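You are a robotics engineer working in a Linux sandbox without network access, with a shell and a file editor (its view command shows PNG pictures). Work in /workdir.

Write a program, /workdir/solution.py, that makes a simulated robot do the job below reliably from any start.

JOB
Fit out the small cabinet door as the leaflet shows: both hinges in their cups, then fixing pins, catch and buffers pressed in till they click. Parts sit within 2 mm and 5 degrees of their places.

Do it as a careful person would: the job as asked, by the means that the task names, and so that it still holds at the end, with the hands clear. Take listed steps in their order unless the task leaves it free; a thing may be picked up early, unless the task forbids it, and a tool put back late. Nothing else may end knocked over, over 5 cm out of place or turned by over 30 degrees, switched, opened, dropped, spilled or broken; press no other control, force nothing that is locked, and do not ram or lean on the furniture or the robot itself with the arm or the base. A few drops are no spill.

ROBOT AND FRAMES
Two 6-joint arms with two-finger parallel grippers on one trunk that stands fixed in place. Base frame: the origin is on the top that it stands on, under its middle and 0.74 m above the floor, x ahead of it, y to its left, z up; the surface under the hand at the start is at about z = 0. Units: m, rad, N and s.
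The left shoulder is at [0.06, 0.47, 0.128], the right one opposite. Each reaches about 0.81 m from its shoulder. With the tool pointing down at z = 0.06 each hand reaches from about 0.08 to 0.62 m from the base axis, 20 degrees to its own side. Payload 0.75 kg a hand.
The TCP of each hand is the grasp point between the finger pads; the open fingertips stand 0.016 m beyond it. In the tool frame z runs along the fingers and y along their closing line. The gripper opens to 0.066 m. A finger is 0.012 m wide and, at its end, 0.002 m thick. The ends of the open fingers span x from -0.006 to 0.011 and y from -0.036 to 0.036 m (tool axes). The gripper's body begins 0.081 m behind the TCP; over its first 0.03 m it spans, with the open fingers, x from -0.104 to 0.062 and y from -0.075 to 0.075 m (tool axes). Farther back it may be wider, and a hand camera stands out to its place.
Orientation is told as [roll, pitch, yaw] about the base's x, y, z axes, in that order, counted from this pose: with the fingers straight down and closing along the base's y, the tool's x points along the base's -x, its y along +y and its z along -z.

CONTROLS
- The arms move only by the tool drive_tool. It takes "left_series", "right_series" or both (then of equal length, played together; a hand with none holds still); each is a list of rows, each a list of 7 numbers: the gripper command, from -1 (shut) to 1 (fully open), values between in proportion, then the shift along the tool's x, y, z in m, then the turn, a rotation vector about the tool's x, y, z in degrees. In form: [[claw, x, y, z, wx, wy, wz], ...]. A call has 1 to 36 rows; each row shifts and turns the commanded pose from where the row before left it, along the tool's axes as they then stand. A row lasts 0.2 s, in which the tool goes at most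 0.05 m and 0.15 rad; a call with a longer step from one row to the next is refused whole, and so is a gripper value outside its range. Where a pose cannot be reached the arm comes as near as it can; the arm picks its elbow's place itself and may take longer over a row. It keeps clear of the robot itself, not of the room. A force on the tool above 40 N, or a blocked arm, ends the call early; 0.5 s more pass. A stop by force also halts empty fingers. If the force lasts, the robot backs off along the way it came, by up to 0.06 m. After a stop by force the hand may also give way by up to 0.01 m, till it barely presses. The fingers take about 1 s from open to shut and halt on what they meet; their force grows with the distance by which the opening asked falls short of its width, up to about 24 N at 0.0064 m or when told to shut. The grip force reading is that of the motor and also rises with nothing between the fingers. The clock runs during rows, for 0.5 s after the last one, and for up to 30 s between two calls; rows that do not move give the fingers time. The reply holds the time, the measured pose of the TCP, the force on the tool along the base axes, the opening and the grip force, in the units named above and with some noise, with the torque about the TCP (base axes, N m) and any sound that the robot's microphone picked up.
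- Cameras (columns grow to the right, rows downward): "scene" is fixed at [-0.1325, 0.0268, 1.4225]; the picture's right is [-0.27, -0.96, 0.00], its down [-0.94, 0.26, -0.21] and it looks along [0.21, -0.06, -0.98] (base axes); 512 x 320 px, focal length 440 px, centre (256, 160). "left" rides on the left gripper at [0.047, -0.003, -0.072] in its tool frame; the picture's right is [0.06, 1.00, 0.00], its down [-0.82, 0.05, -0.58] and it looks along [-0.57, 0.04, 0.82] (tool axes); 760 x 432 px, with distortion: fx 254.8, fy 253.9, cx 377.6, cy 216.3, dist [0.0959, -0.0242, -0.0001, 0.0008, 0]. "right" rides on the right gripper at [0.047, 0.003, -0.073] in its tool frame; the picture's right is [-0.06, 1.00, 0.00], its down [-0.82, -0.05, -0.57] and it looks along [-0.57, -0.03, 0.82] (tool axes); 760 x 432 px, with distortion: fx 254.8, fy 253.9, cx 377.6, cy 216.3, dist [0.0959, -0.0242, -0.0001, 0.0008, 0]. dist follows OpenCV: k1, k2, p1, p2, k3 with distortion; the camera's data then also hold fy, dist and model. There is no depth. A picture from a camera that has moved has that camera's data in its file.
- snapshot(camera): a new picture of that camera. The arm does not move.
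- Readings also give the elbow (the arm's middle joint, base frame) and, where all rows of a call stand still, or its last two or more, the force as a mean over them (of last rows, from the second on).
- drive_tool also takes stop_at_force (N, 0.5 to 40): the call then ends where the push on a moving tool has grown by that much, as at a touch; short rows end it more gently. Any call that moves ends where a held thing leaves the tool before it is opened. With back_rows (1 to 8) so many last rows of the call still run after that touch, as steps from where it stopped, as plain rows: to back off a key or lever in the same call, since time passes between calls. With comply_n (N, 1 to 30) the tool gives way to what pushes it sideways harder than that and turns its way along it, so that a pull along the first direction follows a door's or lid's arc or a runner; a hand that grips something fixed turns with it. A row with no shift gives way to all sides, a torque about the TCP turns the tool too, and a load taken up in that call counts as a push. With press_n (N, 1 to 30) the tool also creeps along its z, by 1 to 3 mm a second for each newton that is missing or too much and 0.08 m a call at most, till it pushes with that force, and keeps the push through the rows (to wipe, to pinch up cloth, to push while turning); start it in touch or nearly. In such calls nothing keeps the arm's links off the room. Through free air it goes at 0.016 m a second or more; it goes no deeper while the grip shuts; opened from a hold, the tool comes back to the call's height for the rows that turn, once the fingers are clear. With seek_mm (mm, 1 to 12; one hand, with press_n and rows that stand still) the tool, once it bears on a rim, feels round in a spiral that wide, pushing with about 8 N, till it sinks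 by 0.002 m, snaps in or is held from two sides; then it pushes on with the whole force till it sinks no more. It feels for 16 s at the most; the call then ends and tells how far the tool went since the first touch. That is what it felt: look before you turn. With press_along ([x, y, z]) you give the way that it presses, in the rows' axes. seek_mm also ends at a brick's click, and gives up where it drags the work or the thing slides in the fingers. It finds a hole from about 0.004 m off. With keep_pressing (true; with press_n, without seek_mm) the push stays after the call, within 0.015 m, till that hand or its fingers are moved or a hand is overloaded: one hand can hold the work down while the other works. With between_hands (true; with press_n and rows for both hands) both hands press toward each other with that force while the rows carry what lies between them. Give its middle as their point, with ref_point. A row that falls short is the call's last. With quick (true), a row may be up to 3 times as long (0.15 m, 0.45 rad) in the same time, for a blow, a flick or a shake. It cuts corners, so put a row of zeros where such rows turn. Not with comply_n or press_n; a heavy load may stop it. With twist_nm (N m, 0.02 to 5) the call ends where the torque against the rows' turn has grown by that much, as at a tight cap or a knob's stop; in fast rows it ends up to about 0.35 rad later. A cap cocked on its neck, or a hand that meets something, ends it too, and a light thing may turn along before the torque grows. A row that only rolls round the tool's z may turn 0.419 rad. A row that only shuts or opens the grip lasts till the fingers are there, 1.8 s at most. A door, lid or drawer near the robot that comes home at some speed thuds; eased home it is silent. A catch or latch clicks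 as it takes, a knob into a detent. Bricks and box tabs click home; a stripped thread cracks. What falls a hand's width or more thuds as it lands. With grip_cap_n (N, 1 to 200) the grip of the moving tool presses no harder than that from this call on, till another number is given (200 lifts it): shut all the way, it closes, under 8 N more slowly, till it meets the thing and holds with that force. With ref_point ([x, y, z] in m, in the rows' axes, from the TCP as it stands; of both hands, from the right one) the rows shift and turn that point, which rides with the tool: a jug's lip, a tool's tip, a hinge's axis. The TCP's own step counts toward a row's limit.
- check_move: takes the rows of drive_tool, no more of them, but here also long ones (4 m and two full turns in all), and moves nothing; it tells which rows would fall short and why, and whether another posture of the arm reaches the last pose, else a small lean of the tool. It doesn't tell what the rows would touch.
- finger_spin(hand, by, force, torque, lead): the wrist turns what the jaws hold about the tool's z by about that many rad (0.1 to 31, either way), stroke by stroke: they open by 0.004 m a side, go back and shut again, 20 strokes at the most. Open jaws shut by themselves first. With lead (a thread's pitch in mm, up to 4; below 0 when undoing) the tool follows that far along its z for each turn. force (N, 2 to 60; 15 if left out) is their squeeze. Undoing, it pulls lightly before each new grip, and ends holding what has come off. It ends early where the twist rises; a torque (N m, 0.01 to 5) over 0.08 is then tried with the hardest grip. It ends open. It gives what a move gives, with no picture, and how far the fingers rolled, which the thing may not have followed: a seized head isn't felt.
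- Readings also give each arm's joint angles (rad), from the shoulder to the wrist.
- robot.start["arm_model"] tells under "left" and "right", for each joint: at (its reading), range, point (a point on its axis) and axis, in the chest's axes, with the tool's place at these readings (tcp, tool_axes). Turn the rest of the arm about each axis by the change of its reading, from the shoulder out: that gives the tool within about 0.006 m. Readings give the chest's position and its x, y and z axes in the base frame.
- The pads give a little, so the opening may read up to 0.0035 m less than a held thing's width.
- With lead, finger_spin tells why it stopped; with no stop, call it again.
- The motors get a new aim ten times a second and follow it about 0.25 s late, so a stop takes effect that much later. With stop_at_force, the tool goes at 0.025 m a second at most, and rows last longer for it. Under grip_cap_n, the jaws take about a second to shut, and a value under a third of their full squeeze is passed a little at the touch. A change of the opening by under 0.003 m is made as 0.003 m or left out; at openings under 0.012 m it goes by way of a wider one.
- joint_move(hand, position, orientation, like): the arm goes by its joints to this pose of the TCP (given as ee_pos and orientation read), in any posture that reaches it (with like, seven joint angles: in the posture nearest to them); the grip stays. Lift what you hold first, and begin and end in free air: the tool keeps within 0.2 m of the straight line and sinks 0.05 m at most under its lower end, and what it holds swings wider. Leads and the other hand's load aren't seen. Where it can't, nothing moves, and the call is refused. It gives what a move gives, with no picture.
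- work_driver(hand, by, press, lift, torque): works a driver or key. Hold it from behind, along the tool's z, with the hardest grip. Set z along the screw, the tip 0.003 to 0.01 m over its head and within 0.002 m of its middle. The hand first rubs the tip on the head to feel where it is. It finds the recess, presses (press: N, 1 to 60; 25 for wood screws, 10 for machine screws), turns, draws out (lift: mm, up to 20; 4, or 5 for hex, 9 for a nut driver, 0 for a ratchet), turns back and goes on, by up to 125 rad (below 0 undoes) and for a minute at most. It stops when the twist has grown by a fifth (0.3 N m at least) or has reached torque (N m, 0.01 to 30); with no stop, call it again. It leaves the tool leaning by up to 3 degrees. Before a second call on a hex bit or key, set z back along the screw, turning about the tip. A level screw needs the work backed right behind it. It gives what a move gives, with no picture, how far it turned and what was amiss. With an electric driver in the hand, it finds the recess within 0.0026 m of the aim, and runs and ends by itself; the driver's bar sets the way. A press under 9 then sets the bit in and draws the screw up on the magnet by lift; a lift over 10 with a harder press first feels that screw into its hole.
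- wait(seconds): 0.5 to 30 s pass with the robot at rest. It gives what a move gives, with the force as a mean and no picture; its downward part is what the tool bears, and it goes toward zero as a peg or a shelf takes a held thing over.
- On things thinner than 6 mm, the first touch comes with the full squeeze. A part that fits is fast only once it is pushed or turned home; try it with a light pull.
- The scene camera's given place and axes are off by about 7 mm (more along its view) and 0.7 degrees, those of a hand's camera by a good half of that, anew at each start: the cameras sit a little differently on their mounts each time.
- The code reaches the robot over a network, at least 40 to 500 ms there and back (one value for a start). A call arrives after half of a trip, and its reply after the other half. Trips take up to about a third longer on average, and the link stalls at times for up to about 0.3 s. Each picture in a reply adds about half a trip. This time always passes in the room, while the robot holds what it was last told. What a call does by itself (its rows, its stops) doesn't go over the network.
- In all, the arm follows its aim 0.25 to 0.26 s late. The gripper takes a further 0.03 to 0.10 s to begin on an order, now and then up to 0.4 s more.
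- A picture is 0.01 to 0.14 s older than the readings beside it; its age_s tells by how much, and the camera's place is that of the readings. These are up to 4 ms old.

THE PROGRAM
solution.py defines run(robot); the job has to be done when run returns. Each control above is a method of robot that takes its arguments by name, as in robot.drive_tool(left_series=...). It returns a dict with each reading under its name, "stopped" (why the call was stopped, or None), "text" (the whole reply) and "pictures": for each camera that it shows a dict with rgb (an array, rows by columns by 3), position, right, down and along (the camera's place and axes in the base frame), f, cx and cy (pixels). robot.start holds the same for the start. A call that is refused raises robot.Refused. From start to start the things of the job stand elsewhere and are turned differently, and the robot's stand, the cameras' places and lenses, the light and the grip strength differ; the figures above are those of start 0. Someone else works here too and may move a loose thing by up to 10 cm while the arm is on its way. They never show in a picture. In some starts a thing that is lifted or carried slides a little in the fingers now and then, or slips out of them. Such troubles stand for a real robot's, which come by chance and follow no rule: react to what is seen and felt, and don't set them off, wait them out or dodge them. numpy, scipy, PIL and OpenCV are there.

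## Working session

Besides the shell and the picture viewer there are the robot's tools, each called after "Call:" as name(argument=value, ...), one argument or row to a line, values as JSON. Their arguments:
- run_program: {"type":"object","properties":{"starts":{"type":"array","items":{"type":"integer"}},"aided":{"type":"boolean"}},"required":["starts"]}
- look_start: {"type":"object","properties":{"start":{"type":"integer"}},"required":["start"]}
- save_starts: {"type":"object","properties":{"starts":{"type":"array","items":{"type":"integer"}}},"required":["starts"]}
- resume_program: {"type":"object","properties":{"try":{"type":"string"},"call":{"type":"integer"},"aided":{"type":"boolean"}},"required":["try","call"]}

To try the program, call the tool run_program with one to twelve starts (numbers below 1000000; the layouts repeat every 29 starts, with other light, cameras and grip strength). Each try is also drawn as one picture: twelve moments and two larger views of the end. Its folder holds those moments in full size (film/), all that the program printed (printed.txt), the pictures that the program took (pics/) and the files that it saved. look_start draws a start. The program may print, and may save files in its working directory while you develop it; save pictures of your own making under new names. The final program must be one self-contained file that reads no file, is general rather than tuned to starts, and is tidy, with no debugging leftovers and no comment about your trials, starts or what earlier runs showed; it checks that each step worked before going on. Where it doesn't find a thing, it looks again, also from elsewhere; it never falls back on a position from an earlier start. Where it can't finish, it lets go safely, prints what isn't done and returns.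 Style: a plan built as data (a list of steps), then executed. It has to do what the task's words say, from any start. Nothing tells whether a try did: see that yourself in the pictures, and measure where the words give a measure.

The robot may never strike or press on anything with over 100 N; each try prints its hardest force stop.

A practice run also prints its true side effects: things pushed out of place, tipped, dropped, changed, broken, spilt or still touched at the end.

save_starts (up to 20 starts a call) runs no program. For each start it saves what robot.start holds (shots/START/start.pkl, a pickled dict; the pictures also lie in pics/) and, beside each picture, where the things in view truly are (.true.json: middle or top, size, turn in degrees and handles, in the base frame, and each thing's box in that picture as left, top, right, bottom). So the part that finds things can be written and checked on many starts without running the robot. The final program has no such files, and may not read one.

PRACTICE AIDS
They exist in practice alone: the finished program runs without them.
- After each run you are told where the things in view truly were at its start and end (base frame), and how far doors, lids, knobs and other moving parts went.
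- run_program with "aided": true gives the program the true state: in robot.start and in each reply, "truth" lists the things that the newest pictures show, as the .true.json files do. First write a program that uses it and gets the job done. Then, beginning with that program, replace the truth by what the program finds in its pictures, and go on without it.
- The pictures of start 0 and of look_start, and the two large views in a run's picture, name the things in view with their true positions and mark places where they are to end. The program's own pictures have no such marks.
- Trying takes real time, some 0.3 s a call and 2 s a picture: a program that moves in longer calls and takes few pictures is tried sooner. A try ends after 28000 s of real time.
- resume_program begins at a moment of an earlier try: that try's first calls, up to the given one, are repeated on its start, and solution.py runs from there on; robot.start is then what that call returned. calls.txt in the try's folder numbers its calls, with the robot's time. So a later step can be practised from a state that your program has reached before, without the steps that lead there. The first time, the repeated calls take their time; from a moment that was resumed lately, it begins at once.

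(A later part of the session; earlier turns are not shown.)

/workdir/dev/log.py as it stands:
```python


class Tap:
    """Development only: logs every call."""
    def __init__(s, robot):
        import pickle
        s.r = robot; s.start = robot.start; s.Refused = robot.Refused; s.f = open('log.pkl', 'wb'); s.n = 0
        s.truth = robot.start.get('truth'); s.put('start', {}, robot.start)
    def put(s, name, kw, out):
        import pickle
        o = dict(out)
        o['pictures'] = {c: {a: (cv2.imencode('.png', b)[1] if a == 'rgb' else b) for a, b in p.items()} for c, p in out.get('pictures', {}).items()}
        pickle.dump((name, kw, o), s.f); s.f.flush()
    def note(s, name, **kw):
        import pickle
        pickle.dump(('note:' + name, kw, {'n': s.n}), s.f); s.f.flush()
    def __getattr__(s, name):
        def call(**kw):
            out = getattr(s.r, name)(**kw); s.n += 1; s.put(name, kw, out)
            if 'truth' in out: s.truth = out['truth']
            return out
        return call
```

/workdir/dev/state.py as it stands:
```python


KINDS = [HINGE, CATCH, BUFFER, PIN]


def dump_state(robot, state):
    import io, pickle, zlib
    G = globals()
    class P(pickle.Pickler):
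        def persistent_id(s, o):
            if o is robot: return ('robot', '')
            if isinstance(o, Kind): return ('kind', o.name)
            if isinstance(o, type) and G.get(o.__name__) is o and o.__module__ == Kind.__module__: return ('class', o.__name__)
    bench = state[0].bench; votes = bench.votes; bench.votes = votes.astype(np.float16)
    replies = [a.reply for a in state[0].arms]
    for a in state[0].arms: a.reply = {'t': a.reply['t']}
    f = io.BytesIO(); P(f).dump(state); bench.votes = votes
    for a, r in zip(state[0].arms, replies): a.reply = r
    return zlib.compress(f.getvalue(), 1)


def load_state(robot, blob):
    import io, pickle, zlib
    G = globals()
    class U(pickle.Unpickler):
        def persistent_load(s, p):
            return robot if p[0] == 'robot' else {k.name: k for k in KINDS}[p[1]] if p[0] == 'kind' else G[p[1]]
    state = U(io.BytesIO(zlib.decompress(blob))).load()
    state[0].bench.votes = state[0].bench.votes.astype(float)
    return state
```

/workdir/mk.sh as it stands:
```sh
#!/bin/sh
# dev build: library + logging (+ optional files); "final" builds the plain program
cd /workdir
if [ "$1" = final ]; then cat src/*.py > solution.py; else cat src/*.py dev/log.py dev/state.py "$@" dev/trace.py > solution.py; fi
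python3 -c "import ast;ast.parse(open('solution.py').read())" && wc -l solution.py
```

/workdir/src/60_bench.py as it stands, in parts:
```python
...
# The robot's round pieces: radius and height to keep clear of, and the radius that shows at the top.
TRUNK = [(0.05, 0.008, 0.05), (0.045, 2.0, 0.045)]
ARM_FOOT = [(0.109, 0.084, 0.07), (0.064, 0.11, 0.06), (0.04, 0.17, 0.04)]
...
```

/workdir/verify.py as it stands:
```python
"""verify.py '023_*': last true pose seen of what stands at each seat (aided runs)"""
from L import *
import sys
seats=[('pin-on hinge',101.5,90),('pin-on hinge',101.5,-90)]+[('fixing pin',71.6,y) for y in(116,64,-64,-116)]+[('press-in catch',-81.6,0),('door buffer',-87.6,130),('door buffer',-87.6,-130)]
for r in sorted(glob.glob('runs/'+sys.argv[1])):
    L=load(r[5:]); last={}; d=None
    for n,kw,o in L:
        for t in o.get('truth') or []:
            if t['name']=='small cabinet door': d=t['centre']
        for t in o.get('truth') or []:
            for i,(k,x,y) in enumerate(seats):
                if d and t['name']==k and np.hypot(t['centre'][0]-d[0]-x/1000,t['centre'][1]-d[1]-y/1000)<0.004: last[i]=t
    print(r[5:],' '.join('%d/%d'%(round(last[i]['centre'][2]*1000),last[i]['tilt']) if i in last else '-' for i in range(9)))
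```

```bash
cd /workdir && cp -r src /tmp/src_030 && sed -i 's/TRUNK = \[(0.05, 0.008, 0.05), (0.045, 2.0, 0.045)\]/TRUNK = [(0.05, 0.05, 0.05), (0.045, 2.0, 0.045)]/' src/60_bench.py && cat src/70_plan.py src/90_work.py
```

```text
# ---------------------------------------------------------------- choosing poses and ways

HOVER = 0.022               # how far over its work the hand stops to look
RELEASE_GAP = 0.004
# Bends of the shoulder and the elbow that lift a way over what is under it, the smallest first.
DETOURS = sorted((np.array([0, shoulder, elbow, 0, 0, 0]) for shoulder in (0, -0.07, -0.15, -0.3, -0.5, 0.15)
                  for elbow in (0, -0.08, -0.18, -0.35, -0.6, 0.2)), key=np.linalg.norm)
GRIP_LEANS = (0, 12, -12, 24, -24, 36, -34, 48, -42, 54)
# The hand's axes for pressing, each with its lean.
STANCES = [(tool_axes(azimuth * DEG, lean * DEG, side * DEG), lean) for azimuth in range(0, 360, 15)
           for lean in GRIP_LEANS for side in (0, 12, -12, 24, -24, 36, -36)]


def ranked(options):
    """The options that have a score above zero in their first place, the best first."""
    return sorted((option for option in options if option[0] > 0), key=lambda option: -option[0])


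def fingertip_height(tool, width):
    return min(carry(tool, finger_points(width, side, (16,)))[:, 2].min() for side in (1, -1))


@dataclass(eq=False)
class Hold:
    """One way for an arm to take a part."""
    arm: Arm
    grip: Grip
    flip: int
    lean: float
    gap: float

    @property
    def opening(self):
        return self.grip.width * MM + 2 * self.gap

    def tool(self, part):
        across = self.flip * part.pose[:3, :3] @ self.grip.axis
        down = unit(across[2] * across - UP)
        axes = np.c_[np.cross(across, down), across, down] @ rot(-Y * self.lean)
        contact = np.array([3 + 4 * self.lean, 0, 10]) * MM
        tool = frame(carry(part.pose, np.array(self.grip.centre) * MM) - axes @ contact, axes)
        return shifted(tool, UP * max(0, part.bottom + 0.0012 - fingertip_height(tool, self.opening)))

    def held(self, part):
        """The part in the tool's axes."""
        return Part(part.kind, part.kind.righted(inverse(self.tool(part)) @ part.pose, -UP))


class Planner:
    """Lists what the arms can do on the bench, the easiest way first."""

    def __init__(self, bench, arms):
        self.bench, self.arms = bench, arms

    def ease(self, arm, tool, width, rise=0.0, ignore=(), room=0.006):
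        """From 0 to 1, how freely the arm takes a pose, and the one that much over it."""
        joints = [arm.joints_for(shifted(tool, UP * height)) for height in {0.0, rise}]
        slack = ramp(min(map(arm.slack, joints)), 0.01, 0.15)
        return slack and np.sqrt(slack) * ramp(min(self.bench.clearance(arm, q, width, ignore=ignore)
                                                   for q in joints), 0.0005, room)

    def routes(self, arm, goal, width, held=None):
        """Ways to some joint positions that keep clear of things, the lowest first."""
        def room(q):
            return self.bench.clearance(arm, q, width, held) if arm.slack(q) > -0.04 else -1.0

        shares = np.linspace(0, 1, 2 * len(arm.joint_line(arm.q, goal)) + 6)
        line = arm.q + shares[:, None] * (goal - arm.q)
        arch = np.sin(np.pi * shares) ** 0.8
        ends = np.interp(shares, [0, 0.15, 0.85, 1], [min(room(arm.q), 0.012), 0.012, 0.012, min(room(goal), 0.012)])
        for give, detour in itertools.product((0.002, 0.008), DETOURS):
            path = line + arch[:, None] * detour
            if all(room(path[k]) > ends[k] - give for k in np.argsort(-arch)):
                yield arm.in_rows(path)

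    def viewpoints(self, place, distance, arms, wish):
        """Tool poses that show a place from some distance; wish(arm, axes, ray) rates each from 0 to 1."""
        options = []
        for arm, azimuth, lean in itertools.product(arms, range(0, 360, 20), (12, 0, -12, -24, -36, -48, 25)):
            axes = tool_axes(bearing(place - arm.shoulder) + azimuth * DEG, lean * DEG)
            ray = axes @ rot(-Y * 12 * DEG) @ UP
            tool = frame(place - distance * ray - axes @ arm.mount()[:3, 3], axes)
            rating = wish(arm, axes, ray)
            options.append((rating and rating * self.ease(arm, tool, OPENING, room=0.015), arm, tool))
        return ranked(options)

    def fetchings(self, part):
        """Ways to take a part in order to move it."""
        options, grips = [], part.kind.grips
        if part.kind.symmetry > 2 and abs(part.pose[2, 2]) > 0.95:
            grips = [replace(grips[0], axis=heading(angle * DEG)) for angle in range(0, 180, 15)]
        for grip in sorted((grip for grip in grips if abs(part.pose[2, :3] @ grip.axis) < 0.6),
                           key=lambda grip: -grip.merit):
            if sum(score > grip.merit for score, _ in options) >= 14:
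                break
            for arm, flip, lean in itertools.product(self.arms, (1, -1), GRIP_LEANS):
                holds = [Hold(arm, grip, flip, lean * DEG, gap * MM) for gap in (6.5, 4, 2.5)]
                merit = grip.merit * np.cos(lean * DEG) ** 2
                options += ranked((merit * self.ease(arm, hold.tool(part), hold.opening, HOVER), hold)
                                  for hold in holds)[:1]
        return ranked(options)

    def outlook(self, arm, tool):
        """From 0.5 to 1, how well the hand's camera sees the door's rim beyond the fingertips."""
        right, down, along = carry(inverse(tool @ arm.mount()) @ self.bench.door, DOOR_RIM).T
        return ramp(np.sum((np.abs(right) < 1.4 * along) & (np.abs(down + 0.5 * along) < 0.3 * along)), -12, 12)

    def seatings(self, arm, held, seat, width, ignore=()):
        """Ways to bring a held part to its seat, each as the seat's pose turned to suit."""
        options = []
        for turn in np.arange(0, 360, max(15, 360 // held.kind.symmetry)) * DEG:
            goal = seat @ frame(axes=rot(UP * turn))
            tool = goal @ inverse(held.pose)
            tool = shifted(tool, UP * stop_height(tool, goal))
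            ease = self.ease(arm, tool, width + 2 * RELEASE_GAP, 0.03, ignore)
            options.append((ease * self.outlook(arm, shifted(tool, UP * held.kind.depth)), goal))
        return ranked(options)

    def fitting_holds(self, part, seat):
        """The holds in which an arm can bring a part of this kind to a seat."""
        options = []
        for arm, (rank, lean) in itertools.product(self.arms, enumerate(part.kind.leans)):
            hold = Hold(arm, part.kind.grips[0], 1, lean * DEG, 0.0065)
            ways = self.seatings(arm, hold.held(Part(part.kind, part.kind.lying(np.zeros(3), 0))), seat,
                                 hold.grip.width * MM, [part])
            options.append((ways[0][0] * 0.9 ** rank if ways else 0, hold))
        return ranked(options)

    def direct_holds(self, part, fitting_holds):
        """Those of the holds that take a part from the door as it lies, leaning to suit where it is tipped."""
        if not self.bench.level(part.place) or abs(part.pose[2, 1]) > 0.15:
            return []
        holds = [(score, replace(hold, lean=hold.lean + part.kind.tipped(part.pose))) for score, hold in fitting_holds]
        eases = [self.ease(hold.arm, hold.tool(part), hold.opening, HOVER) for _, hold in holds]
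        return ranked((score * ease, hold) for (score, hold), ease in zip(holds, eases) if ease > 0.2)

    def spots(self, part, holds):
        """Free poses on the door for a part to lie in, rated by how well one of the holds takes it there."""
        options = []
        for x, y in itertools.product((-0.01, -0.04, 0.015), (0, -0.055, 0.055)):
            lying = [Part(part.kind, self.bench.door @ part.kind.lying(np.array([x, y, 0]), yaw))
                     for yaw in np.arange(0, 360, 15) * DEG]
            scores = np.array([max((score * self.ease(hold.arm, hold.tool(spot), hold.opening, HOVER, [part])
                                    for score, hold in holds[:2]), default=0) for spot in lying])
            for spot, score in zip(lying, ndimage.minimum_filter1d(scores, 3, mode="wrap") + 0.3 * scores):
                room = self.bench.from_low(carry(spot.pose, spot.kind.corners), [part]).min()
                options.append(((score + 0.02) * ramp(room, 0.004, 0.02) * (1 - np.hypot(x, y)), spot.pose))
        return ranked(options)

    def placings(self, arm, held, width, spots, ignore=()):
        """Ways to lay a held part down in one of the spots."""
        options = [(0, None)]
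        for score, spot in spots:
            if score > 0.7 * max(option[0] for option in options):
                tool = spot @ inverse(held.pose)
                options.append((score * self.ease(arm, tool, width + 2 * RELEASE_GAP, HOVER, ignore), spot))
        return ranked(options)

    def pressings(self, top, wish=lambda axes: 1.0):
        """Tool poses with the shut fingertips on a point; wish(axes) rates each from 0 to 1."""
        options = []
        for merit, axes, lean in ranked((wish(axes) * axes[2, 2] ** 6 * (1 - 0.01 * abs(lean)), axes, lean)
                                        for axes, lean in STANCES):
            if sum(option[0] > merit for option in options) >= 20:
                break
            tool = frame(top - axes @ (np.array([3 + 4.5 * np.sign(lean), 0, 16]) * MM), axes)
            options += ranked((merit * self.ease(arm, shifted(tool, UP * 0.004), 0.0, 0.03), arm, tool)
                              for arm in self.arms)
        return ranked(options)

    def draggings(self, part):
        """Tool poses with the fingertips on a part's back, best astride it and both at one height."""
        grip = part.kind.grips[0]
        back = np.r_[carry(part.pose, np.array(grip.centre) * MM)[:2], carry(part.pose, part.kind.points)[:, 2].max()]
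        return self.pressings(back, lambda axes: (0.05 + (axes[:, 1] @ part.pose[:3, :3] @ grip.axis) ** 6)
                              * (1 - abs(axes[2, 1])) ** 4)

    def way_out(self, part):
        """The short shift that gives a part the most room; of equal ones, that toward the door's middle."""
        def room(shift):
            corners = carry(part.pose, part.kind.corners) + shift
            return min(self.bench.from_low(corners, [part]).min(), 0.3 * self.bench.from_tall(corners).min(),
                       0.3 * self.bench.from_robot(corners).min(), 0.02)

        inward = unit(self.bench.door[:3, 3] - part.place)
        return max((0.022 * heading(angle * DEG) for angle in range(0, 360, 15)),
                   key=lambda shift: room(shift / 3) + room(shift) + 0.1 * shift @ inward)


def stop_height(tool, seat):
    """How far short of its seat a part has to be let go, for the fingertips to stay off the face."""
    return max(0.0, seat[2, 3] + 0.0012 - fingertip_height(tool, 0.02))


# ---------------------------------------------------------------- the work

FINGERTIP = np.array([3, 0, 16]) * MM
FLANGE_MIDDLE = np.array([-11, 0, 2.5]) * MM
HARDEST_PUSH = 35
ATTEMPTS = 12


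@dataclass(eq=False)
class Step:
    name: str
    kind: Kind
    seat: np.ndarray        # in the door's axes
    force: float            # how hard it is pushed at first, N
    through: "Step" = None  # the hinge that a pin goes through
    part: Part = None       # what has been set into its hole
    heard: int = 0          # the clicks that had been heard before that
    presses: int = 0
    attempts: int = 0
    done: bool = False


def make_plan():
    """The leaflet's steps, in its order."""
    hinges = [Step(f"hinge {n + 1}", HINGE, frame(cup), 7) for n, cup in enumerate(CUPS)]
    pins = [Step(f"fixing pin {n + 1}", PIN, frame(hole + UP * 0.0025), 26, hinges[n // 2])
            for n, hole in enumerate(PIN_HOLES)]
    catch = Step("catch", CATCH, frame(np.mean(CATCH_HOLES, axis=0)), 32)
    buffers = [Step(f"buffer {n + 1}", BUFFER, frame(hole), 28) for n, hole in enumerate(BUFFER_HOLES)]
    return [*hinges, *pins, catch, *buffers]


class Hands(Eyes):
    """Takes parts up and puts them down."""

    def __init__(self, robot):
        super().__init__(robot)
        self.snags = []         # places at which a part could not be taken

    def snags_at(self, part):
        return sum(np.linalg.norm(place - part.place) < 0.015 for place in self.snags)

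    def lower(self, arm, goal, pace=0.004, firm=5.0, within=0.001):
        """Go down to a pose with care, unless something bears the hand; gives how far over it that has ended."""
        for _ in range(4):
            arm.slide(goal, pace, stop_at_force=22)
            self.check_grip(arm)
            if arm.pose[2, 3] - goal[2, 3] < within or arm.force[2] > firm:
                break
        return arm.pose[2, 3] - goal[2, 3]

    def rise(self, arm, height=0.03):
        goal = shifted(arm.pose, UP * height)
        arm.slide(goal, 0.008)
        if goal[2, 3] - arm.pose[2, 3] > 0.006:
            arm.slide(goal)
        self.check_grip(arm)

    def check_grip(self, arm):
        """Where the held part has gone from the fingers, it is to be looked for under them."""
        if arm.held and arm.width < 0.002:
            kind, place, arm.held = arm.held.kind, arm.pose[:3, 3] * [1, 1, 0], None
            self.bench.loose.append(Part(kind, kind.lying(place + UP * self.bench.level(place), 0), 1.0))
            raise Trouble(f"the {kind.name} slipped out of the fingers")

    def pick(self, part, holds, anyhow=False):
        """Take a part in the first of the holds that an arm gets to; gives that arm, if there is one."""
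        skipped = 3 * self.snags_at(part) % max(len(holds), 1)
        for hold in (holds[skipped:] + holds[:skipped])[:50]:
            if self.travel(hold.arm, shifted(hold.tool(part), UP * HOVER), hold.opening, hold.tool(part)):
                break
        else:
            return None
        self.snags.append(part.place)
        arm = hold.arm
        doubt = leeway(1, 0.7, 1, 3) if self.bench.level(part.place) else leeway(2.5, 1, 2, 5)
        seen = fit_part([self.look(arm)], part.kind, part.pose, doubt, 8)
        if seen.match < 0.3:
            raise Trouble(f"the {part.kind.name} has moved")
        part.pose = seen.pose
        tool = hold.tool(part)
        for pause, stop, within in ((HOVER - 0.006, 0.004, 1.0 * MM), (0.003, 0.0, 0.8 * MM)):
            arm.settle(shifted(tool, UP * pause), within=within, tries=3)
            if self.lower(arm, shifted(tool, UP * stop), within=0.0015) > 0.0025:
                raise Trouble(f"something keeps the fingers from the {part.kind.name}")
        if arm.force[2] > 5:
            arm.slide(shifted(arm.pose, UP * 0.0008))
        if not arm.open_to(0):
            arm.open_to(0)
        width = hold.grip.width * MM
        if not (0.003 if anyhow else width - 0.004) < arm.width < width + 0.002:
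            raise Trouble(f"the fingers did not close on the {part.kind.name} as they should")
        arm.held = hold.held(part)
        arm.held.pose = arm.grasp = shifted(arm.held.pose, (inverse(arm.pose) @ tool)[:3, 3] * [1, 0, 1])
        self.bench.forget(part)
        self.snags = [place for place in self.snags if np.linalg.norm(place - part.place) > 0.03]
        self.rise(arm)
        return arm

    def drag(self, part):
        """Draw a part that cannot be gripped into the open, with the fingertips on its back."""
        self.snags.append(part.place)
        for _, arm, tool in self.planner.draggings(part)[:40]:
            if self.travel(arm, shifted(tool, UP * HOVER), 0.65 * min(part.kind.grips[0].width, 15) * MM, tool):
                break
        else:
            raise Trouble(f"no hand gets at the {part.kind.name}")
        shift = self.planner.way_out(part)
        arm.settle(shifted(tool, UP * 0.004), FINGERTIP, tries=4)
        for depth in np.arange(0.002, 0.009, 0.0012):
            self.lower(arm, shifted(tool, -UP * depth), 0.002)
            if arm.force[2] > 5:
                break
        arm.slide(shifted(arm.pose, shift), 0.003, stop_at_force=22)
        arm.ease_off()
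        self.rise(arm)
        part.pose = shifted(part.pose, shift)
        return part

    def look_in_hand(self, arm):
        """See where the hand is over the door, and how the part sits in its fingers, in which it may have slid."""
        self.check_grip(arm)
        view, kind = self.look(arm), arm.held.kind
        tool = view.pose @ inverse(view.mount)
        doubt = np.kron(np.eye(2), tool[:3, :3]) @ np.diag([2 * MM, 0.8 * MM, 2 * MM, 1 * DEG, 3 * DEG, 1 * DEG])
        seen = fit_part([view], kind, tool @ arm.grasp, doubt, 8)
        if seen.match > 0.25:
            arm.held.pose = inverse(tool) @ seen.pose

    def let_go(self, arm):
        """Open a little; gives the part as it was left."""
        arm.ease_off()
        part = Part(arm.held.kind, arm.pose @ arm.held.pose, 1.0)
        arm.held = None
        arm.open_to(arm.width + 0.001 + 2 * RELEASE_GAP)
        return part

    def touch_down(self, arm, tool):
        """Lower the held part from a pose onto what is under it; gives how far over the level face it rests."""
        part = Part(arm.held.kind, tool @ arm.held.pose)
        tool = shifted(tool, UP * (self.bench.level(part.place) - part.bottom))
        if self.lower(arm, tool) < 0.001 or arm.force[2] < 5:
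            self.lower(arm, shifted(tool, -UP * 0.004), 0.002, firm=4)
        return arm.pose[2, 3] - tool[2, 3]

    def lay_down(self, arm, spots):
        """Lay the held part on the door, in the best of the spots that the arm gets to and finds free."""
        for last in (False, False, True):
            for _, spot in self.planner.placings(arm, arm.held, arm.width, spots)[:12]:
                tool = spot @ inverse(arm.held.pose)
                if self.travel(arm, shifted(tool, UP * HOVER), then=tool):
                    break
            else:
                raise Trouble(f"the {arm.held.kind.name} cannot be laid on the door")
            self.look_in_hand(arm)
            if self.touch_down(arm, tool) < 0.006 or last:
                break
            self.rise(arm)
            spots = [(score, other) for score, other in spots if np.linalg.norm((other - spot)[:2, 3]) > 0.035]
        return self.leave(arm)

    def leave(self, arm):
        part = self.let_go(arm)
        self.bench.loose.append(part)
        self.rise(arm)
        return part

    def recover(self):
        """Get each hand empty and out of the way."""
        def back_off(arm):
            if not arm.held and arm.opening == 0 and arm.width > 0.002:
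                arm.open_to(arm.width + 2 * RELEASE_GAP)
            if arm.pose[2, 3] < 0.07:
                self.rise(arm)

        def lay_aside(arm):
            if arm.held:
                self.lay_down(arm, self.planner.spots(arm.held, []))

        def set_down(arm):
            if arm.held:
                self.touch_down(arm, arm.pose)
                self.leave(arm)

        for remedy, arm in itertools.product((self.check_grip, back_off, lay_aside, set_down, self.park), self.arms):
            try:
                remedy(arm)
            except SETBACKS as trouble:
                print(trouble)


class Fitter(Hands):
    """Carries out the steps."""

    @property
    def clicks(self):
        return sum(arm.clicks for arm in self.arms)

    def find(self, kind):
        """The clearest loose part of this kind; one that is on the door already counts for more."""
        if not any(part.kind is kind and self.snags_at(part) < 3 for part in self.bench.loose):
            self.survey()
        parts = [part for part in self.bench.loose if part.kind is kind]
        if not parts:
            raise Trouble(f"no loose {kind.name} is to be seen")
        return self.inspect(max(parts, key=lambda part: part.match * (1.6 if self.bench.level(part.place) else 1)
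                                - 0.2 * self.snags_at(part)))

    def stage(self, part, fitting_holds):
        """Move a part onto the door, turned so that a hand can take it to fit it; from a tight place, into the open."""
        if self.snags_at(part) % 3 == 2:
            return self.drag(part)
        spots, options = self.planner.spots(part, fitting_holds), [(0, None)]
        for score, hold in self.planner.fetchings(part)[:80]:
            handy = 0.3
            if score > max(option[0] for option in options):
                ways = self.planner.placings(hold.arm, hold.held(part), hold.grip.width * MM, spots, [part])
                handy = min(ways[0][0], 1) ** 0.5 if ways else 0
            options.append((score * handy, hold))
        arm = self.pick(part, [hold for _, hold in ranked(options)], anyhow=True)
        return self.lay_down(arm, spots) if arm else self.drag(part)

    def insert(self, arm, seat):
        """Set the held part into its hole as far as it goes freely, and let go."""
        kind = arm.held.kind

        def tool(height):
            return shifted(goal, UP * height) @ inverse(arm.held.pose)

        for _, goal in self.planner.seatings(arm, arm.held, seat, arm.width)[:8]:
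            if self.travel(arm, tool(kind.depth + 0.012), then=tool(0)):
                break
        else:
            raise Trouble(f"the {kind.name} cannot be brought to its place")
        for attempt in range(6):
            aim = 0.0013 * heading(attempt * np.pi / 2) * (attempt > 1)
            for height in (0.004, 0.003):
                self.look_in_hand(arm)
                arm.settle(shifted(tool(kind.depth + height), aim), carry(arm.held.pose, -UP * kind.depth))
            end = max(kind.proud, stop_height(tool(0), goal))
            if all(self.lower(arm, shifted(tool(height), aim), 0.002, firm=9, within=0.0015)
                   < min(0.003, 0.45 * (kind.depth - height)) for height in (max(end, kind.depth - 0.006), end)):
                self.let_go(arm)
                self.rise(arm)
                return Part(kind, goal)
            arm.slide(tool(kind.depth + 0.006), 0.004)
        raise Trouble(f"the {kind.name} does not find its hole")

    def set_in(self, step):
        """Find a part for the step, lay it right for the hand if need be, and set it into its hole."""
        seat = self.bench.door @ step.seat
        for part in self.bench.loose:
            if part.kind is step.kind and np.linalg.norm(part.place - seat[:3, 3]) < 0.035:
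                if self.seen_in_hole(Part(step.kind, seat))[0]:
                    self.bench.forget(part)
                    return Part(step.kind, seat)
        part = self.find(step.kind)
        holds = self.planner.fitting_holds(part, seat)
        for _ in range(4):
            if arm := self.pick(part, [hold for _, hold in self.planner.direct_holds(part, holds)]):
                return self.insert(arm, seat)
            part = self.inspect(self.stage(part, holds))
        raise Trouble(f"the {step.kind.name} does not come to lie right")

    def press(self, part, force):
        """Push a part home with the shut fingertips; gives how far it still stands out."""
        top = carry(part.pose, FLANGE_MIDDLE if part.kind is HINGE else UP * part.kind.top)
        for _, arm, tool in self.planner.pressings(top + UP * part.kind.proud)[:20]:
            if self.travel(arm, shifted(tool, UP * 0.025), 0.0, tool):
                break
        else:
            raise Trouble(f"no hand gets over the {part.kind.name}")
        self.look(arm)
        arm.slide(shifted(tool, UP * 0.009))
        self.look(arm)
        for _ in range(3):
            if arm.settle(shifted(tool, UP * 0.005), FINGERTIP) < 0.0013:
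                break
        clicks = arm.clicks
        self.lower(arm, shifted(tool, -UP * 0.001), 0.002, within=0.003)
        fingertip = carry(inverse(tool), top + UP * part.kind.proud)
        reached = arm.push(fingertip, force if arm.clicks == clicks else 0)
        self.rise(arm)
        return reached[2] - top[2]

    def seen_in_hole(self, part):
        """Look from above, and if need be from aside too, whether a part stands in its hole; and how it is seen."""
        kind, views = part.kind, []
        doubt = leeway(1.5, 1 + kind.proud / MM / 2, 2, 3)
        for needed in (0.65, 0.42):
            views.append(self.close_view(part, *views))
            seen = fit_part(views, kind, shifted(part.pose, UP * kind.proud / 2), doubt, 6)
            off = twist_between(part.pose, seen.pose)
            if seen.match > needed and np.linalg.norm(off[:2]) < 0.003 and (kind is not HINGE or abs(off[5]) < 4 * DEG):
                return True, seen
        return False, seen

    def check(self, step, felt=True):
        """Where a step's part is not both felt and seen in its hole, it counts as loose again."""
        stands, seen = self.seen_in_hole(step.part)
        if not (felt and stands):
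            self.bench.forget(step.part)
            self.bench.loose.append(replace(seen, match=1.0))
            step.part, step.done = None, False
            raise Trouble(f"the {seen.kind.name} does not stand in its hole")

    def fit(self, step, plan):
        """Carry out one step, or what is left of it."""
        if step.part is None:
            if step.through and not any(other.done and other.through is step.through for other in plan):
                self.check(step.through)
            step.part, step.heard, step.presses = self.set_in(step), self.clicks, 0
            self.bench.fitted.append(step.part)
        growth = 1 if step.kind is HINGE else 4
        left = self.press(step.part, min(step.force + growth * step.presses, HARDEST_PUSH))
        step.presses += 1
        if step.kind is HINGE or self.clicks == step.heard:
            self.check(step, felt=left > -0.005)
            if left > 0.003 or step.kind is not HINGE and (step.presses < 4 or left > 0.0015):
                raise Trouble(f"the {step.kind.name} has not gone home")
            if step.kind is not HINGE:
                print(f"{step.name}: it is as deep as it should be, but no click was heard")
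        step.done = True

    def work_through(self, plan):
        """Do the first step that is still open, over and over, till all are done or one has failed too often."""
        for _ in range(ATTEMPTS * len(plan)):
            step = next((step for step in plan if not step.done), None)
            if step is None or step.attempts == ATTEMPTS:
                return
            step.attempts += 1
            try:
                self.fit(step, plan)
            except SETBACKS as trouble:
                print(f"{step.name}: {trouble}")
                self.recover()


def run(robot):
    fitter, plan = Fitter(robot), make_plan()
    try:
        fitter.calibrate()
        fitter.survey()
        fitter.work_through(plan)
    except SETBACKS as trouble:
        print(trouble)
    fitter.recover()
    undone = [step.name for step in plan if not step.done]
    print("Not done: " + ", ".join(undone) if undone else "The door is fitted out.")
```

```bash
cd /workdir && ./mk.sh && python3 -c "print([s%29 for s in (5812,5819,8700,8703,8706,8709)])"
```

```text
2122 solution.py
[12, 19, 0, 3, 6, 9]
```

Call:
run_program(
  starts=[5812,5813,5814,5815,5816,5817,5818,5819,8700,8703,8706,8709],
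  aided=true,
)

```text
start 5812: the program ran to its end; ended at 1459 s after 882 calls; force stops 0; side effects: none; picture: runs/032_start5812/film.png
truly, at the start (base frame, m): pin-on hinge middle [0.076, 0.234, 0.015], turned -130.0 degrees; pin-on hinge middle [0.276, 0.278, 0.013], turned -56.0 degrees; fixing pin middle [0.353, -0.306, 0.006], turned -154.0 degrees; door buffer middle [0.248, -0.403, 0.008], turned 37.0 degrees; press-in catch middle [0.137, -0.216, 0.008], turned 27.0 degrees; fittings box leaflet middle [0.508, 0.87, 0.133], turned -90.0 degrees
truly, at the end (base frame, m): pin-on hinge middle [0.382, 0.115, 0.022], turned -90.0 degrees; pin-on hinge middle [0.382, -0.065, 0.022], turned -91.0 degrees; fixing pin middle [0.352, -0.091, 0.019], turned -84.0 degrees; fixing pin middle [0.352, -0.039, 0.019], turned 88.0 degrees; door buffer middle [0.193, 0.155, 0.019], turned -30.0 degrees; press-in catch middle [0.199, 0.025, 0.021], turned -90.0 degrees; small cabinet door middle [0.281, 0.025, 0.009], turned -90.0 degrees
buffer 1: the right arm was stopped on its way
the buffer slipped out of the fingers
The door is fitted out.

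start 5813: the program ran to its end; ended at 1404 s after 942 calls; force stops 0; side effects: none; picture: runs/032_start5813/film.png
truly, at the start (base frame, m): pin-on hinge middle [0.328, 0.251, 0.015], turned 95.0 degrees; pin-on hinge middle [0.435, 0.37, 0.015], turned -135.0 degrees; fixing pin middle [0.379, -0.32, 0.006], turned -134.0 degrees; fixing pin middle [0.113, -0.359, 0.006], turned 142.0 degrees; fixing pin middle [0.116, -0.139, 0.006], turned 112.0 degrees; fixing pin middle [0.159, -0.217, 0.006], turned 150.0 degrees; door buffer middle [0.153, -0.023, 0.008], turned 70.0 degrees; door buffer middle [0.149, -0.278, 0.008], turned -141.0 degrees; press-in catch middle [0.236, -0.28, 0.008], turned 48.0 degrees; small cabinet door middle [0.28, 0.025, 0.009], turned -90.0 degrees; cabinet door leaflet middle [0.532, -0.024, 0.133], turned -95.0 degrees
truly, at the end (base frame, m): pin-on hinge middle [0.381, 0.115, 0.022], turned -89.0 degrees; pin-on hinge middle [0.381, -0.065, 0.022], turned -90.0 degrees; fixing pin middle [0.351, -0.039, 0.019], turned 120.0 degrees; fixing pin middle [0.351, 0.141, 0.02], turned 130.0 degrees; fixing pin middle [0.351, -0.091, 0.019], turned -164.0 degrees; door buffer middle [0.192, 0.156, 0.019], turned 90.0 degrees; door buffer middle [0.191, -0.104, 0.019], turned 43.0 degrees; press-in catch middle [0.198, 0.026, 0.021], turned -90.0 degrees; small cabinet door middle [0.28, 0.025, 0.009], turned -90.0 degrees
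fixing pin 1: something keeps the fingers from the pin
fixing pin 4: something keeps the fingers from the pin
The door is fitted out.

start 5814: the program ran to its end; ended at 1240 s after 866 calls; force stops 0; side effects: none; picture: runs/032_start5814/film.png
truly, at the start (base frame, m): pin-on hinge middle [0.336, 0.208, 0.013], turned -117.0 degrees; pin-on hinge middle [0.183, 0.372, 0.015], turned 125.0 degrees; fixing pin middle [0.38, -0.216, 0.006], turned -175.0 degrees; fixing pin middle [0.344, -0.469, 0.006], turned 74.0 degrees; fixing pin middle [0.394, -0.294, 0.006], turned 126.0 degrees; fixing pin middle [0.423, -0.239, 0.006], turned -177.0 degrees; press-in catch middle [0.301, -0.429, 0.008], turned 95.0 degrees; fittings box leaflet middle [0.559, 0.82, 0.133], turned -90.0 degrees
truly, at the end (base frame, m): pin-on hinge middle [0.431, 0.065, 0.022], turned -90.0 degrees; pin-on hinge middle [0.431, -0.115, 0.022], turned -90.0 degrees; fixing pin middle [0.402, 0.091, 0.019], turned -166.0 degrees; fixing pin middle [0.402, -0.089, 0.019], turned 120.0 degrees; fixing pin middle [0.402, -0.141, 0.019], turned -177.0 degrees; fixing pin middle [0.402, 0.039, 0.019], turned -122.0 degrees; door buffer middle [0.242, -0.155, 0.019], turned 44.0 degrees; door buffer middle [0.242, 0.105, 0.019], turned 60.0 degrees; press-in catch middle [0.248, -0.025, 0.021], turned -90.0 degrees; small cabinet door middle [0.33, -0.025, 0.009], turned -90.0 degrees
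The door is fitted out.

start 5815: the program ran to its end; ended at 1324 s after 854 calls; force stops 0; side effects: none; picture: runs/032_start5815/film.png
truly, at the start (base frame, m): pin-on hinge middle [0.446, 0.291, 0.015], turned -76.0 degrees; pin-on hinge middle [0.23, 0.444, 0.013], turned 57.0 degrees; fixing pin middle [0.373, -0.236, 0.006], turned -31.0 degrees; fixing pin middle [0.266, -0.464, 0.006], turned 42.0 degrees; fixing pin middle [0.366, -0.393, 0.006], turned 100.0 degrees; door buffer middle [0.414, -0.357, 0.008], turned 31.0 degrees; press-in catch middle [0.418, -0.29, 0.008], turned 97.0 degrees; fittings box leaflet middle [0.559, 0.82, 0.133], turned -90.0 degrees; small cabinet door middle [0.33, -0.025, 0.009], turned -90.0 degrees
truly, at the end (base frame, m): pin-on hinge middle [0.43, 0.065, 0.022], turned -90.0 degrees; pin-on hinge middle [0.431, -0.115, 0.021], turned -90.0 degrees; fixing pin middle [0.401, 0.039, 0.019], turned -118.0 degrees; fixing pin middle [0.401, -0.141, 0.019], turned -179.0 degrees; fixing pin middle [0.401, 0.091, 0.019], turned 136.0 degrees; fixing pin middle [0.401, -0.089, 0.019], turned -150.0 degrees; door buffer middle [0.241, -0.155, 0.019], turned -96.0 degrees; door buffer middle [0.241, 0.105, 0.019], turned -14.0 degrees; press-in catch middle [0.247, -0.025, 0.021], turned -90.0 degrees; small cabinet door middle [0.329, -0.025, 0.009], turned -90.0 degrees
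The door is fitted out.

start 5816: the program ran to its end; ended at 1394 s after 875 calls; force stops 0; side effects: none; picture: runs/032_start5816/film.png
truly, at the start (base frame, m): pin-on hinge middle [0.297, 0.299, 0.015], turned 42.0 degrees; pin-on hinge middle [0.23, 0.474, 0.015], turned 71.0 degrees; fixing pin middle [0.144, -0.011, 0.006], turned -165.0 degrees; fixing pin middle [0.339, -0.199, 0.006], turned 105.0 degrees; fixing pin middle [0.234, -0.181, 0.006], turned 106.0 degrees; door buffer middle [0.293, -0.154, 0.008], turned 82.0 degrees; press-in catch middle [0.332, -0.39, 0.008], turned 157.0 degrees; small cabinet door middle [0.28, 0.025, 0.009], turned -90.0 degrees; cabinet door leaflet middle [0.508, 0.038, 0.133], turned -87.0 degrees
truly, at the end (base frame, m): pin-on hinge middle [0.382, -0.064, 0.022], turned -90.0 degrees; pin-on hinge middle [0.382, 0.115, 0.022], turned -91.0 degrees; fixing pin middle [0.352, -0.09, 0.019], turned 180.0 degrees; fixing pin middle [0.352, -0.038, 0.019], turned -150.0 degrees; door buffer middle [0.193, 0.156, 0.019], turned -18.0 degrees; door buffer middle [0.193, -0.104, 0.019], turned -34.0 degrees; press-in catch middle [0.199, 0.026, 0.021], turned -90.0 degrees; small cabinet door middle [0.281, 0.026, 0.009], turned -90.0 degrees; cabinet door leaflet middle [0.509, 0.038, 0.133], turned -87.0 degrees
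The door is fitted out.

start 5817: the program ran to its end; ended at 1319 s after 846 calls; force stops 0; side effects: none; picture: runs/032_start5817/film.png
truly, at the start (base frame, m): pin-on hinge middle [0.384, 0.224, 0.015], turned -118.0 degrees; pin-on hinge middle [0.219, 0.431, 0.015], turned -48.0 degrees; fixing pin middle [0.384, -0.211, 0.006], turned -30.0 degrees; fixing pin middle [0.381, -0.34, 0.006], turned -165.0 degrees; door buffer middle [0.389, -0.43, 0.008], turned 105.0 degrees; door buffer middle [0.178, -0.129, 0.008], turned -164.0 degrees; press-in catch middle [0.296, -0.483, 0.008], turned -17.0 degrees; fittings box leaflet middle [0.558, 0.82, 0.133], turned -90.0 degrees; small cabinet door middle [0.33, -0.025, 0.009], turned -90.0 degrees
truly, at the end (base frame, m): pin-on hinge middle [0.431, 0.065, 0.021], turned -90.0 degrees; pin-on hinge middle [0.431, -0.115, 0.022], turned -90.0 degrees; fixing pin middle [0.401, -0.141, 0.019], turned -137.0 degrees; fixing pin middle [0.401, -0.089, 0.019], turned 133.0 degrees; fixing pin middle [0.402, 0.039, 0.019], turned -91.0 degrees; fixing pin middle [0.402, 0.091, 0.02], turned 40.0 degrees; door buffer middle [0.242, 0.105, 0.019], turned 16.0 degrees; door buffer middle [0.242, -0.155, 0.019], turned -68.0 degrees; press-in catch middle [0.248, -0.025, 0.021], turned -91.0 degrees; small cabinet door middle [0.33, -0.025, 0.009], turned -90.0 degrees
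The door is fitted out.

start 5818: the program ran to its end; ended at 1378 s after 856 calls; force stops 0; side effects: none; picture: runs/032_start5818/film.png
truly, at the start (base frame, m): pin-on hinge middle [0.145, 0.232, 0.015], turned -88.0 degrees; pin-on hinge middle [0.364, 0.278, 0.015], turned 18.0 degrees; fixing pin middle [0.156, 0.012, 0.006], turned 50.0 degrees; fixing pin middle [0.376, -0.178, 0.006], turned -96.0 degrees; fixing pin middle [0.41, -0.19, 0.006], turned 109.0 degrees; fixing pin middle [0.133, -0.328, 0.006], turned 23.0 degrees; door buffer middle [0.302, -0.386, 0.008], turned -142.0 degrees; door buffer middle [0.361, -0.326, 0.008], turned 66.0 degrees; press-in catch middle [0.267, -0.17, 0.008], turned -34.0 degrees; small cabinet door middle [0.33, 0.025, 0.009], turned -90.0 degrees; cabinet door leaflet middle [0.555, 0.111, 0.133], turned -90.0 degrees
truly, at the end (base frame, m): pin-on hinge middle [0.431, -0.065, 0.022], turned -90.0 degrees; pin-on hinge middle [0.432, 0.115, 0.022], turned -90.0 degrees; fixing pin middle [0.402, 0.089, 0.019], turned 148.0 degrees; fixing pin middle [0.402, -0.039, 0.019], turned 117.0 degrees; fixing pin middle [0.402, -0.091, 0.019], turned -136.0 degrees; door buffer middle [0.242, 0.155, 0.019], turned -8.0 degrees; door buffer middle [0.242, -0.105, 0.019], turned 0.0 degrees; press-in catch middle [0.248, 0.025, 0.021], turned -90.0 degrees; cabinet door leaflet middle [0.556, 0.111, 0.133], turned -90.0 degrees; small cabinet door middle [0.33, 0.025, 0.009], turned -90.0 degrees
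The door is fitted out.

start 5819: the program ran to its end; ended at 1520 s after 867 calls; force stops 0; side effects: none; picture: runs/032_start5819/film.png
truly, at the start (base frame, m): pin-on hinge middle [0.281, 0.274, 0.013], turned -42.0 degrees; pin-on hinge middle [0.104, 0.246, 0.015], turned 51.0 degrees; fixing pin middle [0.217, -0.427, 0.006], turned -138.0 degrees; fixing pin middle [0.386, -0.176, 0.006], turned 18.0 degrees; fixing pin middle [0.336, -0.215, 0.006], turned -59.0 degrees; fixing pin middle [0.244, -0.201, 0.006], turned 89.0 degrees; door buffer middle [0.261, -0.16, 0.008], turned -36.0 degrees; door buffer middle [0.155, -0.361, 0.008], turned -105.0 degrees; press-in catch middle [0.128, -0.248, 0.008], turned -99.0 degrees; small cabinet door middle [0.28, 0.025, 0.009], turned -90.0 degrees; cabinet door leaflet middle [0.545, -0.002, 0.133], turned -81.0 degrees
truly, at the end (base frame, m): pin-on hinge middle [0.381, -0.064, 0.022], turned -90.0 degrees; pin-on hinge middle [0.38, 0.115, 0.022], turned -90.0 degrees; fixing pin middle [0.351, -0.091, 0.019], turned -158.0 degrees; fixing pin middle [0.351, 0.09, 0.019], turned -117.0 degrees; fixing pin middle [0.351, -0.039, 0.019], turned 150.0 degrees; door buffer middle [0.192, -0.105, 0.019], turned 15.0 degrees; door buffer middle [0.191, 0.155, 0.019], turned 88.0 degrees; press-in catch middle [0.198, 0.025, 0.021], turned -90.0 degrees; small cabinet door middle [0.28, 0.025, 0.009], turned -90.0 degrees
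The door is fitted out.

start 8700: the program ran to its end; ended at 1486 s after 869 calls; force stops 0; side effects: none; picture: runs/032_start8700/film.png
truly, at the start (base frame, m): pin-on hinge middle [0.099, 0.229, 0.015], turned 80.0 degrees; pin-on hinge middle [0.344, 0.371, 0.015], turned -127.0 degrees; fixing pin middle [0.183, -0.427, 0.006], turned -51.0 degrees; fixing pin middle [0.37, -0.393, 0.006], turned -56.0 degrees; fixing pin middle [0.283, -0.409, 0.006], turned -5.0 degrees; door buffer middle [0.374, -0.156, 0.008], turned 129.0 degrees; door buffer middle [0.123, -0.344, 0.008], turned 20.0 degrees; press-in catch middle [0.139, -0.1, 0.014], turned -159.0 degrees; small cabinet door middle [0.28, 0.025, 0.009], turned -90.0 degrees; cabinet door leaflet middle [0.563, 0.046, 0.133], turned -87.0 degrees
truly, at the end (base frame, m): pin-on hinge middle [0.382, 0.115, 0.021], turned -90.0 degrees; pin-on hinge middle [0.382, -0.066, 0.022], turned -90.0 degrees; fixing pin middle [0.352, -0.091, 0.02], turned -88.0 degrees; fixing pin middle [0.352, -0.039, 0.019], turned 60.0 degrees; door buffer middle [0.192, -0.106, 0.019], turned -45.0 degrees; door buffer middle [0.192, 0.154, 0.019], turned 39.0 degrees; press-in catch middle [0.198, 0.024, 0.021], turned -90.0 degrees; small cabinet door middle [0.28, 0.025, 0.009], turned -90.0 degrees
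The door is fitted out.

start 8703: the program ran to its end; ended at 1313 s after 876 calls; force stops 0; side effects: none; picture: runs/032_start8703/film.png
truly, at the start (base frame, m): pin-on hinge middle [0.064, 0.145, 0.015], turned 39.0 degrees; fixing pin middle [0.295, -0.274, 0.006], turned -42.0 degrees; door buffer middle [0.417, -0.24, 0.008], turned -11.0 degrees; door buffer middle [0.406, -0.292, 0.008], turned -20.0 degrees; press-in catch middle [0.163, -0.316, 0.008], turned -42.0 degrees; small cabinet door middle [0.33, -0.025, 0.009], turned -90.0 degrees; cabinet door leaflet middle [0.569, 0.079, 0.133], turned -91.0 degrees
truly, at the end (base frame, m): pin-on hinge middle [0.432, 0.065, 0.022], turned -90.0 degrees; pin-on hinge middle [0.432, -0.115, 0.022], turned -90.0 degrees; fixing pin middle [0.402, 0.039, 0.019], turned -169.0 degrees; fixing pin middle [0.402, 0.091, 0.019], turned 98.0 degrees; fixing pin middle [0.402, -0.089, 0.019], turned 150.0 degrees; fixing pin middle [0.402, -0.141, 0.019], turned -178.0 degrees; door buffer middle [0.243, -0.155, 0.019], turned 3.0 degrees; door buffer middle [0.243, 0.105, 0.019], turned -90.0 degrees; press-in catch middle [0.249, -0.025, 0.021], turned -90.0 degrees; small cabinet door middle [0.331, -0.025, 0.009], turned -90.0 degrees; cabinet door leaflet middle [0.569, 0.079, 0.133], turned -91.0 degrees
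The door is fitted out.

start 8706: the program ran to its end; ended at 1507 s after 895 calls; force stops 0; side effects: none; picture: runs/032_start8706/film.png
truly, at the start (base frame, m): pin-on hinge middle [0.26, 0.288, 0.013], turned -9.0 degrees; pin-on hinge middle [0.241, 0.453, 0.015], turned -144.0 degrees; fixing pin middle [0.343, -0.292, 0.006], turned 11.0 degrees; press-in catch middle [0.337, -0.403, 0.008], turned 39.0 degrees; fittings box leaflet middle [0.509, 0.87, 0.133], turned -90.0 degrees
truly, at the end (base frame, m): pin-on hinge middle [0.382, -0.065, 0.022], turned -90.0 degrees; pin-on hinge middle [0.382, 0.115, 0.022], turned -90.0 degrees; fixing pin middle [0.352, -0.091, 0.019], turned -136.0 degrees; fixing pin middle [0.352, -0.039, 0.019], turned 149.0 degrees; door buffer middle [0.193, 0.155, 0.019], turned 108.0 degrees; press-in catch middle [0.198, 0.025, 0.021], turned -89.0 degrees; small cabinet door middle [0.28, 0.025, 0.009], turned -90.0 degrees
The door is fitted out.

start 8709: the program ran to its end; ended at 1462 s after 884 calls; force stops 0; side effects: none; picture: runs/032_start8709/film.png
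truly, at the start (base frame, m): pin-on hinge middle [0.141, 0.333, 0.015], turned 66.0 degrees; pin-on hinge middle [0.411, 0.213, 0.015], turned -100.0 degrees; fixing pin middle [0.325, -0.402, 0.006], turned 8.0 degrees; door buffer middle [0.162, -0.357, 0.008], turned 124.0 degrees; door buffer middle [0.335, -0.29, 0.008], turned -99.0 degrees; press-in catch middle [0.236, -0.26, 0.008], turned -5.0 degrees; fittings box leaflet middle [0.508, 0.77, 0.133], turned -90.0 degrees
truly, at the end (base frame, m): pin-on hinge middle [0.381, 0.015, 0.021], turned -90.0 degrees; pin-on hinge middle [0.382, -0.165, 0.021], turned -90.0 degrees; fixing pin middle [0.352, 0.041, 0.02], turned 166.0 degrees; fixing pin middle [0.352, -0.191, 0.019], turned -166.0 degrees; fixing pin middle [0.352, -0.011, 0.019], turned -115.0 degrees; fixing pin middle [0.352, -0.139, 0.019], turned -179.0 degrees; door buffer middle [0.192, 0.055, 0.019], turned 3.0 degrees; press-in catch middle [0.198, -0.075, 0.021], turned -90.0 degrees; small cabinet door middle [0.28, -0.075, 0.009], turned -90.0 degrees; cabinet door leaflet middle [0.534, -0.07, 0.133], turned -99.0 degrees; fittings box leaflet middle [0.508, 0.77, 0.133], turned -90.0 degrees
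hinge 1: the hinge slipped out of the fingers
The door is fitted out.
```

```bash
cd /workdir && python3 verify.py '032_*' | tail -30; python3 an32.py '032_*' | tail -30
```

```text
032_start5812 22/0 22/0 19/0 19/0 19/1 19/0 21/0 19/0 19/0
032_start5813 22/0 22/0 20/0 19/0 19/0 19/0 21/0 19/0 19/0
032_start5814 22/0 22/0 19/0 19/0 19/0 19/0 21/0 19/0 19/0
032_start5815 22/0 21/1 19/0 19/0 19/2 19/0 21/0 19/0 19/0
032_start5816 22/0 22/0 19/0 19/0 19/0 19/0 21/0 19/0 19/0
032_start5817 21/1 22/0 20/0 19/0 19/0 19/0 21/0 19/0 19/0
032_start5818 22/1 22/0 20/0 19/0 19/1 19/0 21/0 19/0 19/0
032_start5819 22/1 22/0 19/0 19/0 19/0 19/0 21/0 19/0 19/0
032_start8700 21/1 22/0 19/0 19/0 19/0 20/0 21/0 19/0 19/0
032_start8703 22/1 22/0 19/0 19/0 19/0 19/0 21/0 19/0 19/0
032_start8706 22/1 22/0 19/0 19/0 19/1 19/0 21/0 19/0 19/0
032_start8709 21/1 21/1 20/0 19/0 19/1 19/1 21/0 19/0 19/0
032_start5812 stages {'buffer 1': 2} inserts {} presses {} noway 0 maxF 21 fetch 0.2905
032_start5813 stages {'pin 1': 2, 'pin 4': 3} inserts {} presses {} noway 10 maxF 26 fetch 0.1376
032_start5814 stages {} inserts {} presses {} noway 0 maxF 25 fetch 0.0724
032_start5815 stages {} inserts {} presses {} noway 0 maxF 23 fetch 0.3478
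032_start5816 stages {} inserts {} presses {} noway 0 maxF 22 fetch 0.3924
032_start5817 stages {} inserts {} presses {} noway 0 maxF 20 fetch 0.29
032_start5818 stages {} inserts {} presses {} noway 0 maxF 24 fetch 0.0783
032_start5819 stages {} inserts {} presses {} noway 1 maxF 20 fetch 0.1893
032_start8700 stages {} inserts {} presses {} noway 1 maxF 26 fetch 0.2157
032_start8703 stages {} inserts {} presses {} noway 0 maxF 24 fetch 0.1209
032_start8706 stages {} inserts {} presses {} noway 0 maxF 19 fetch 0.1922
032_start8709 stages {} inserts {} presses {} noway 1 maxF 20 fetch 0.1636
click F ('pin', 'press') (48, [9.4, 11.0, 12.95, 15.83, 19.0])
click F ('catch', 'press') (12, [13.7, 17.83, 20.75, 24.75, 25.4])
click F ('buffer', 'press') (24, [9.8, 12.14, 15.45, 20.17, 25.8])
left hinge (24, [-1.9, -1.77, -1.25, -0.53, -0.1])
left pin (48, [-1.5, -1.0, 0.1, 0.9, 1.6])
left catch (12, [-1.4, -1.34, -0.15, 0.59, 0.9])
left buffer (24, [-1.1, -0.87, -0.2, 0.57, 0.6])
```

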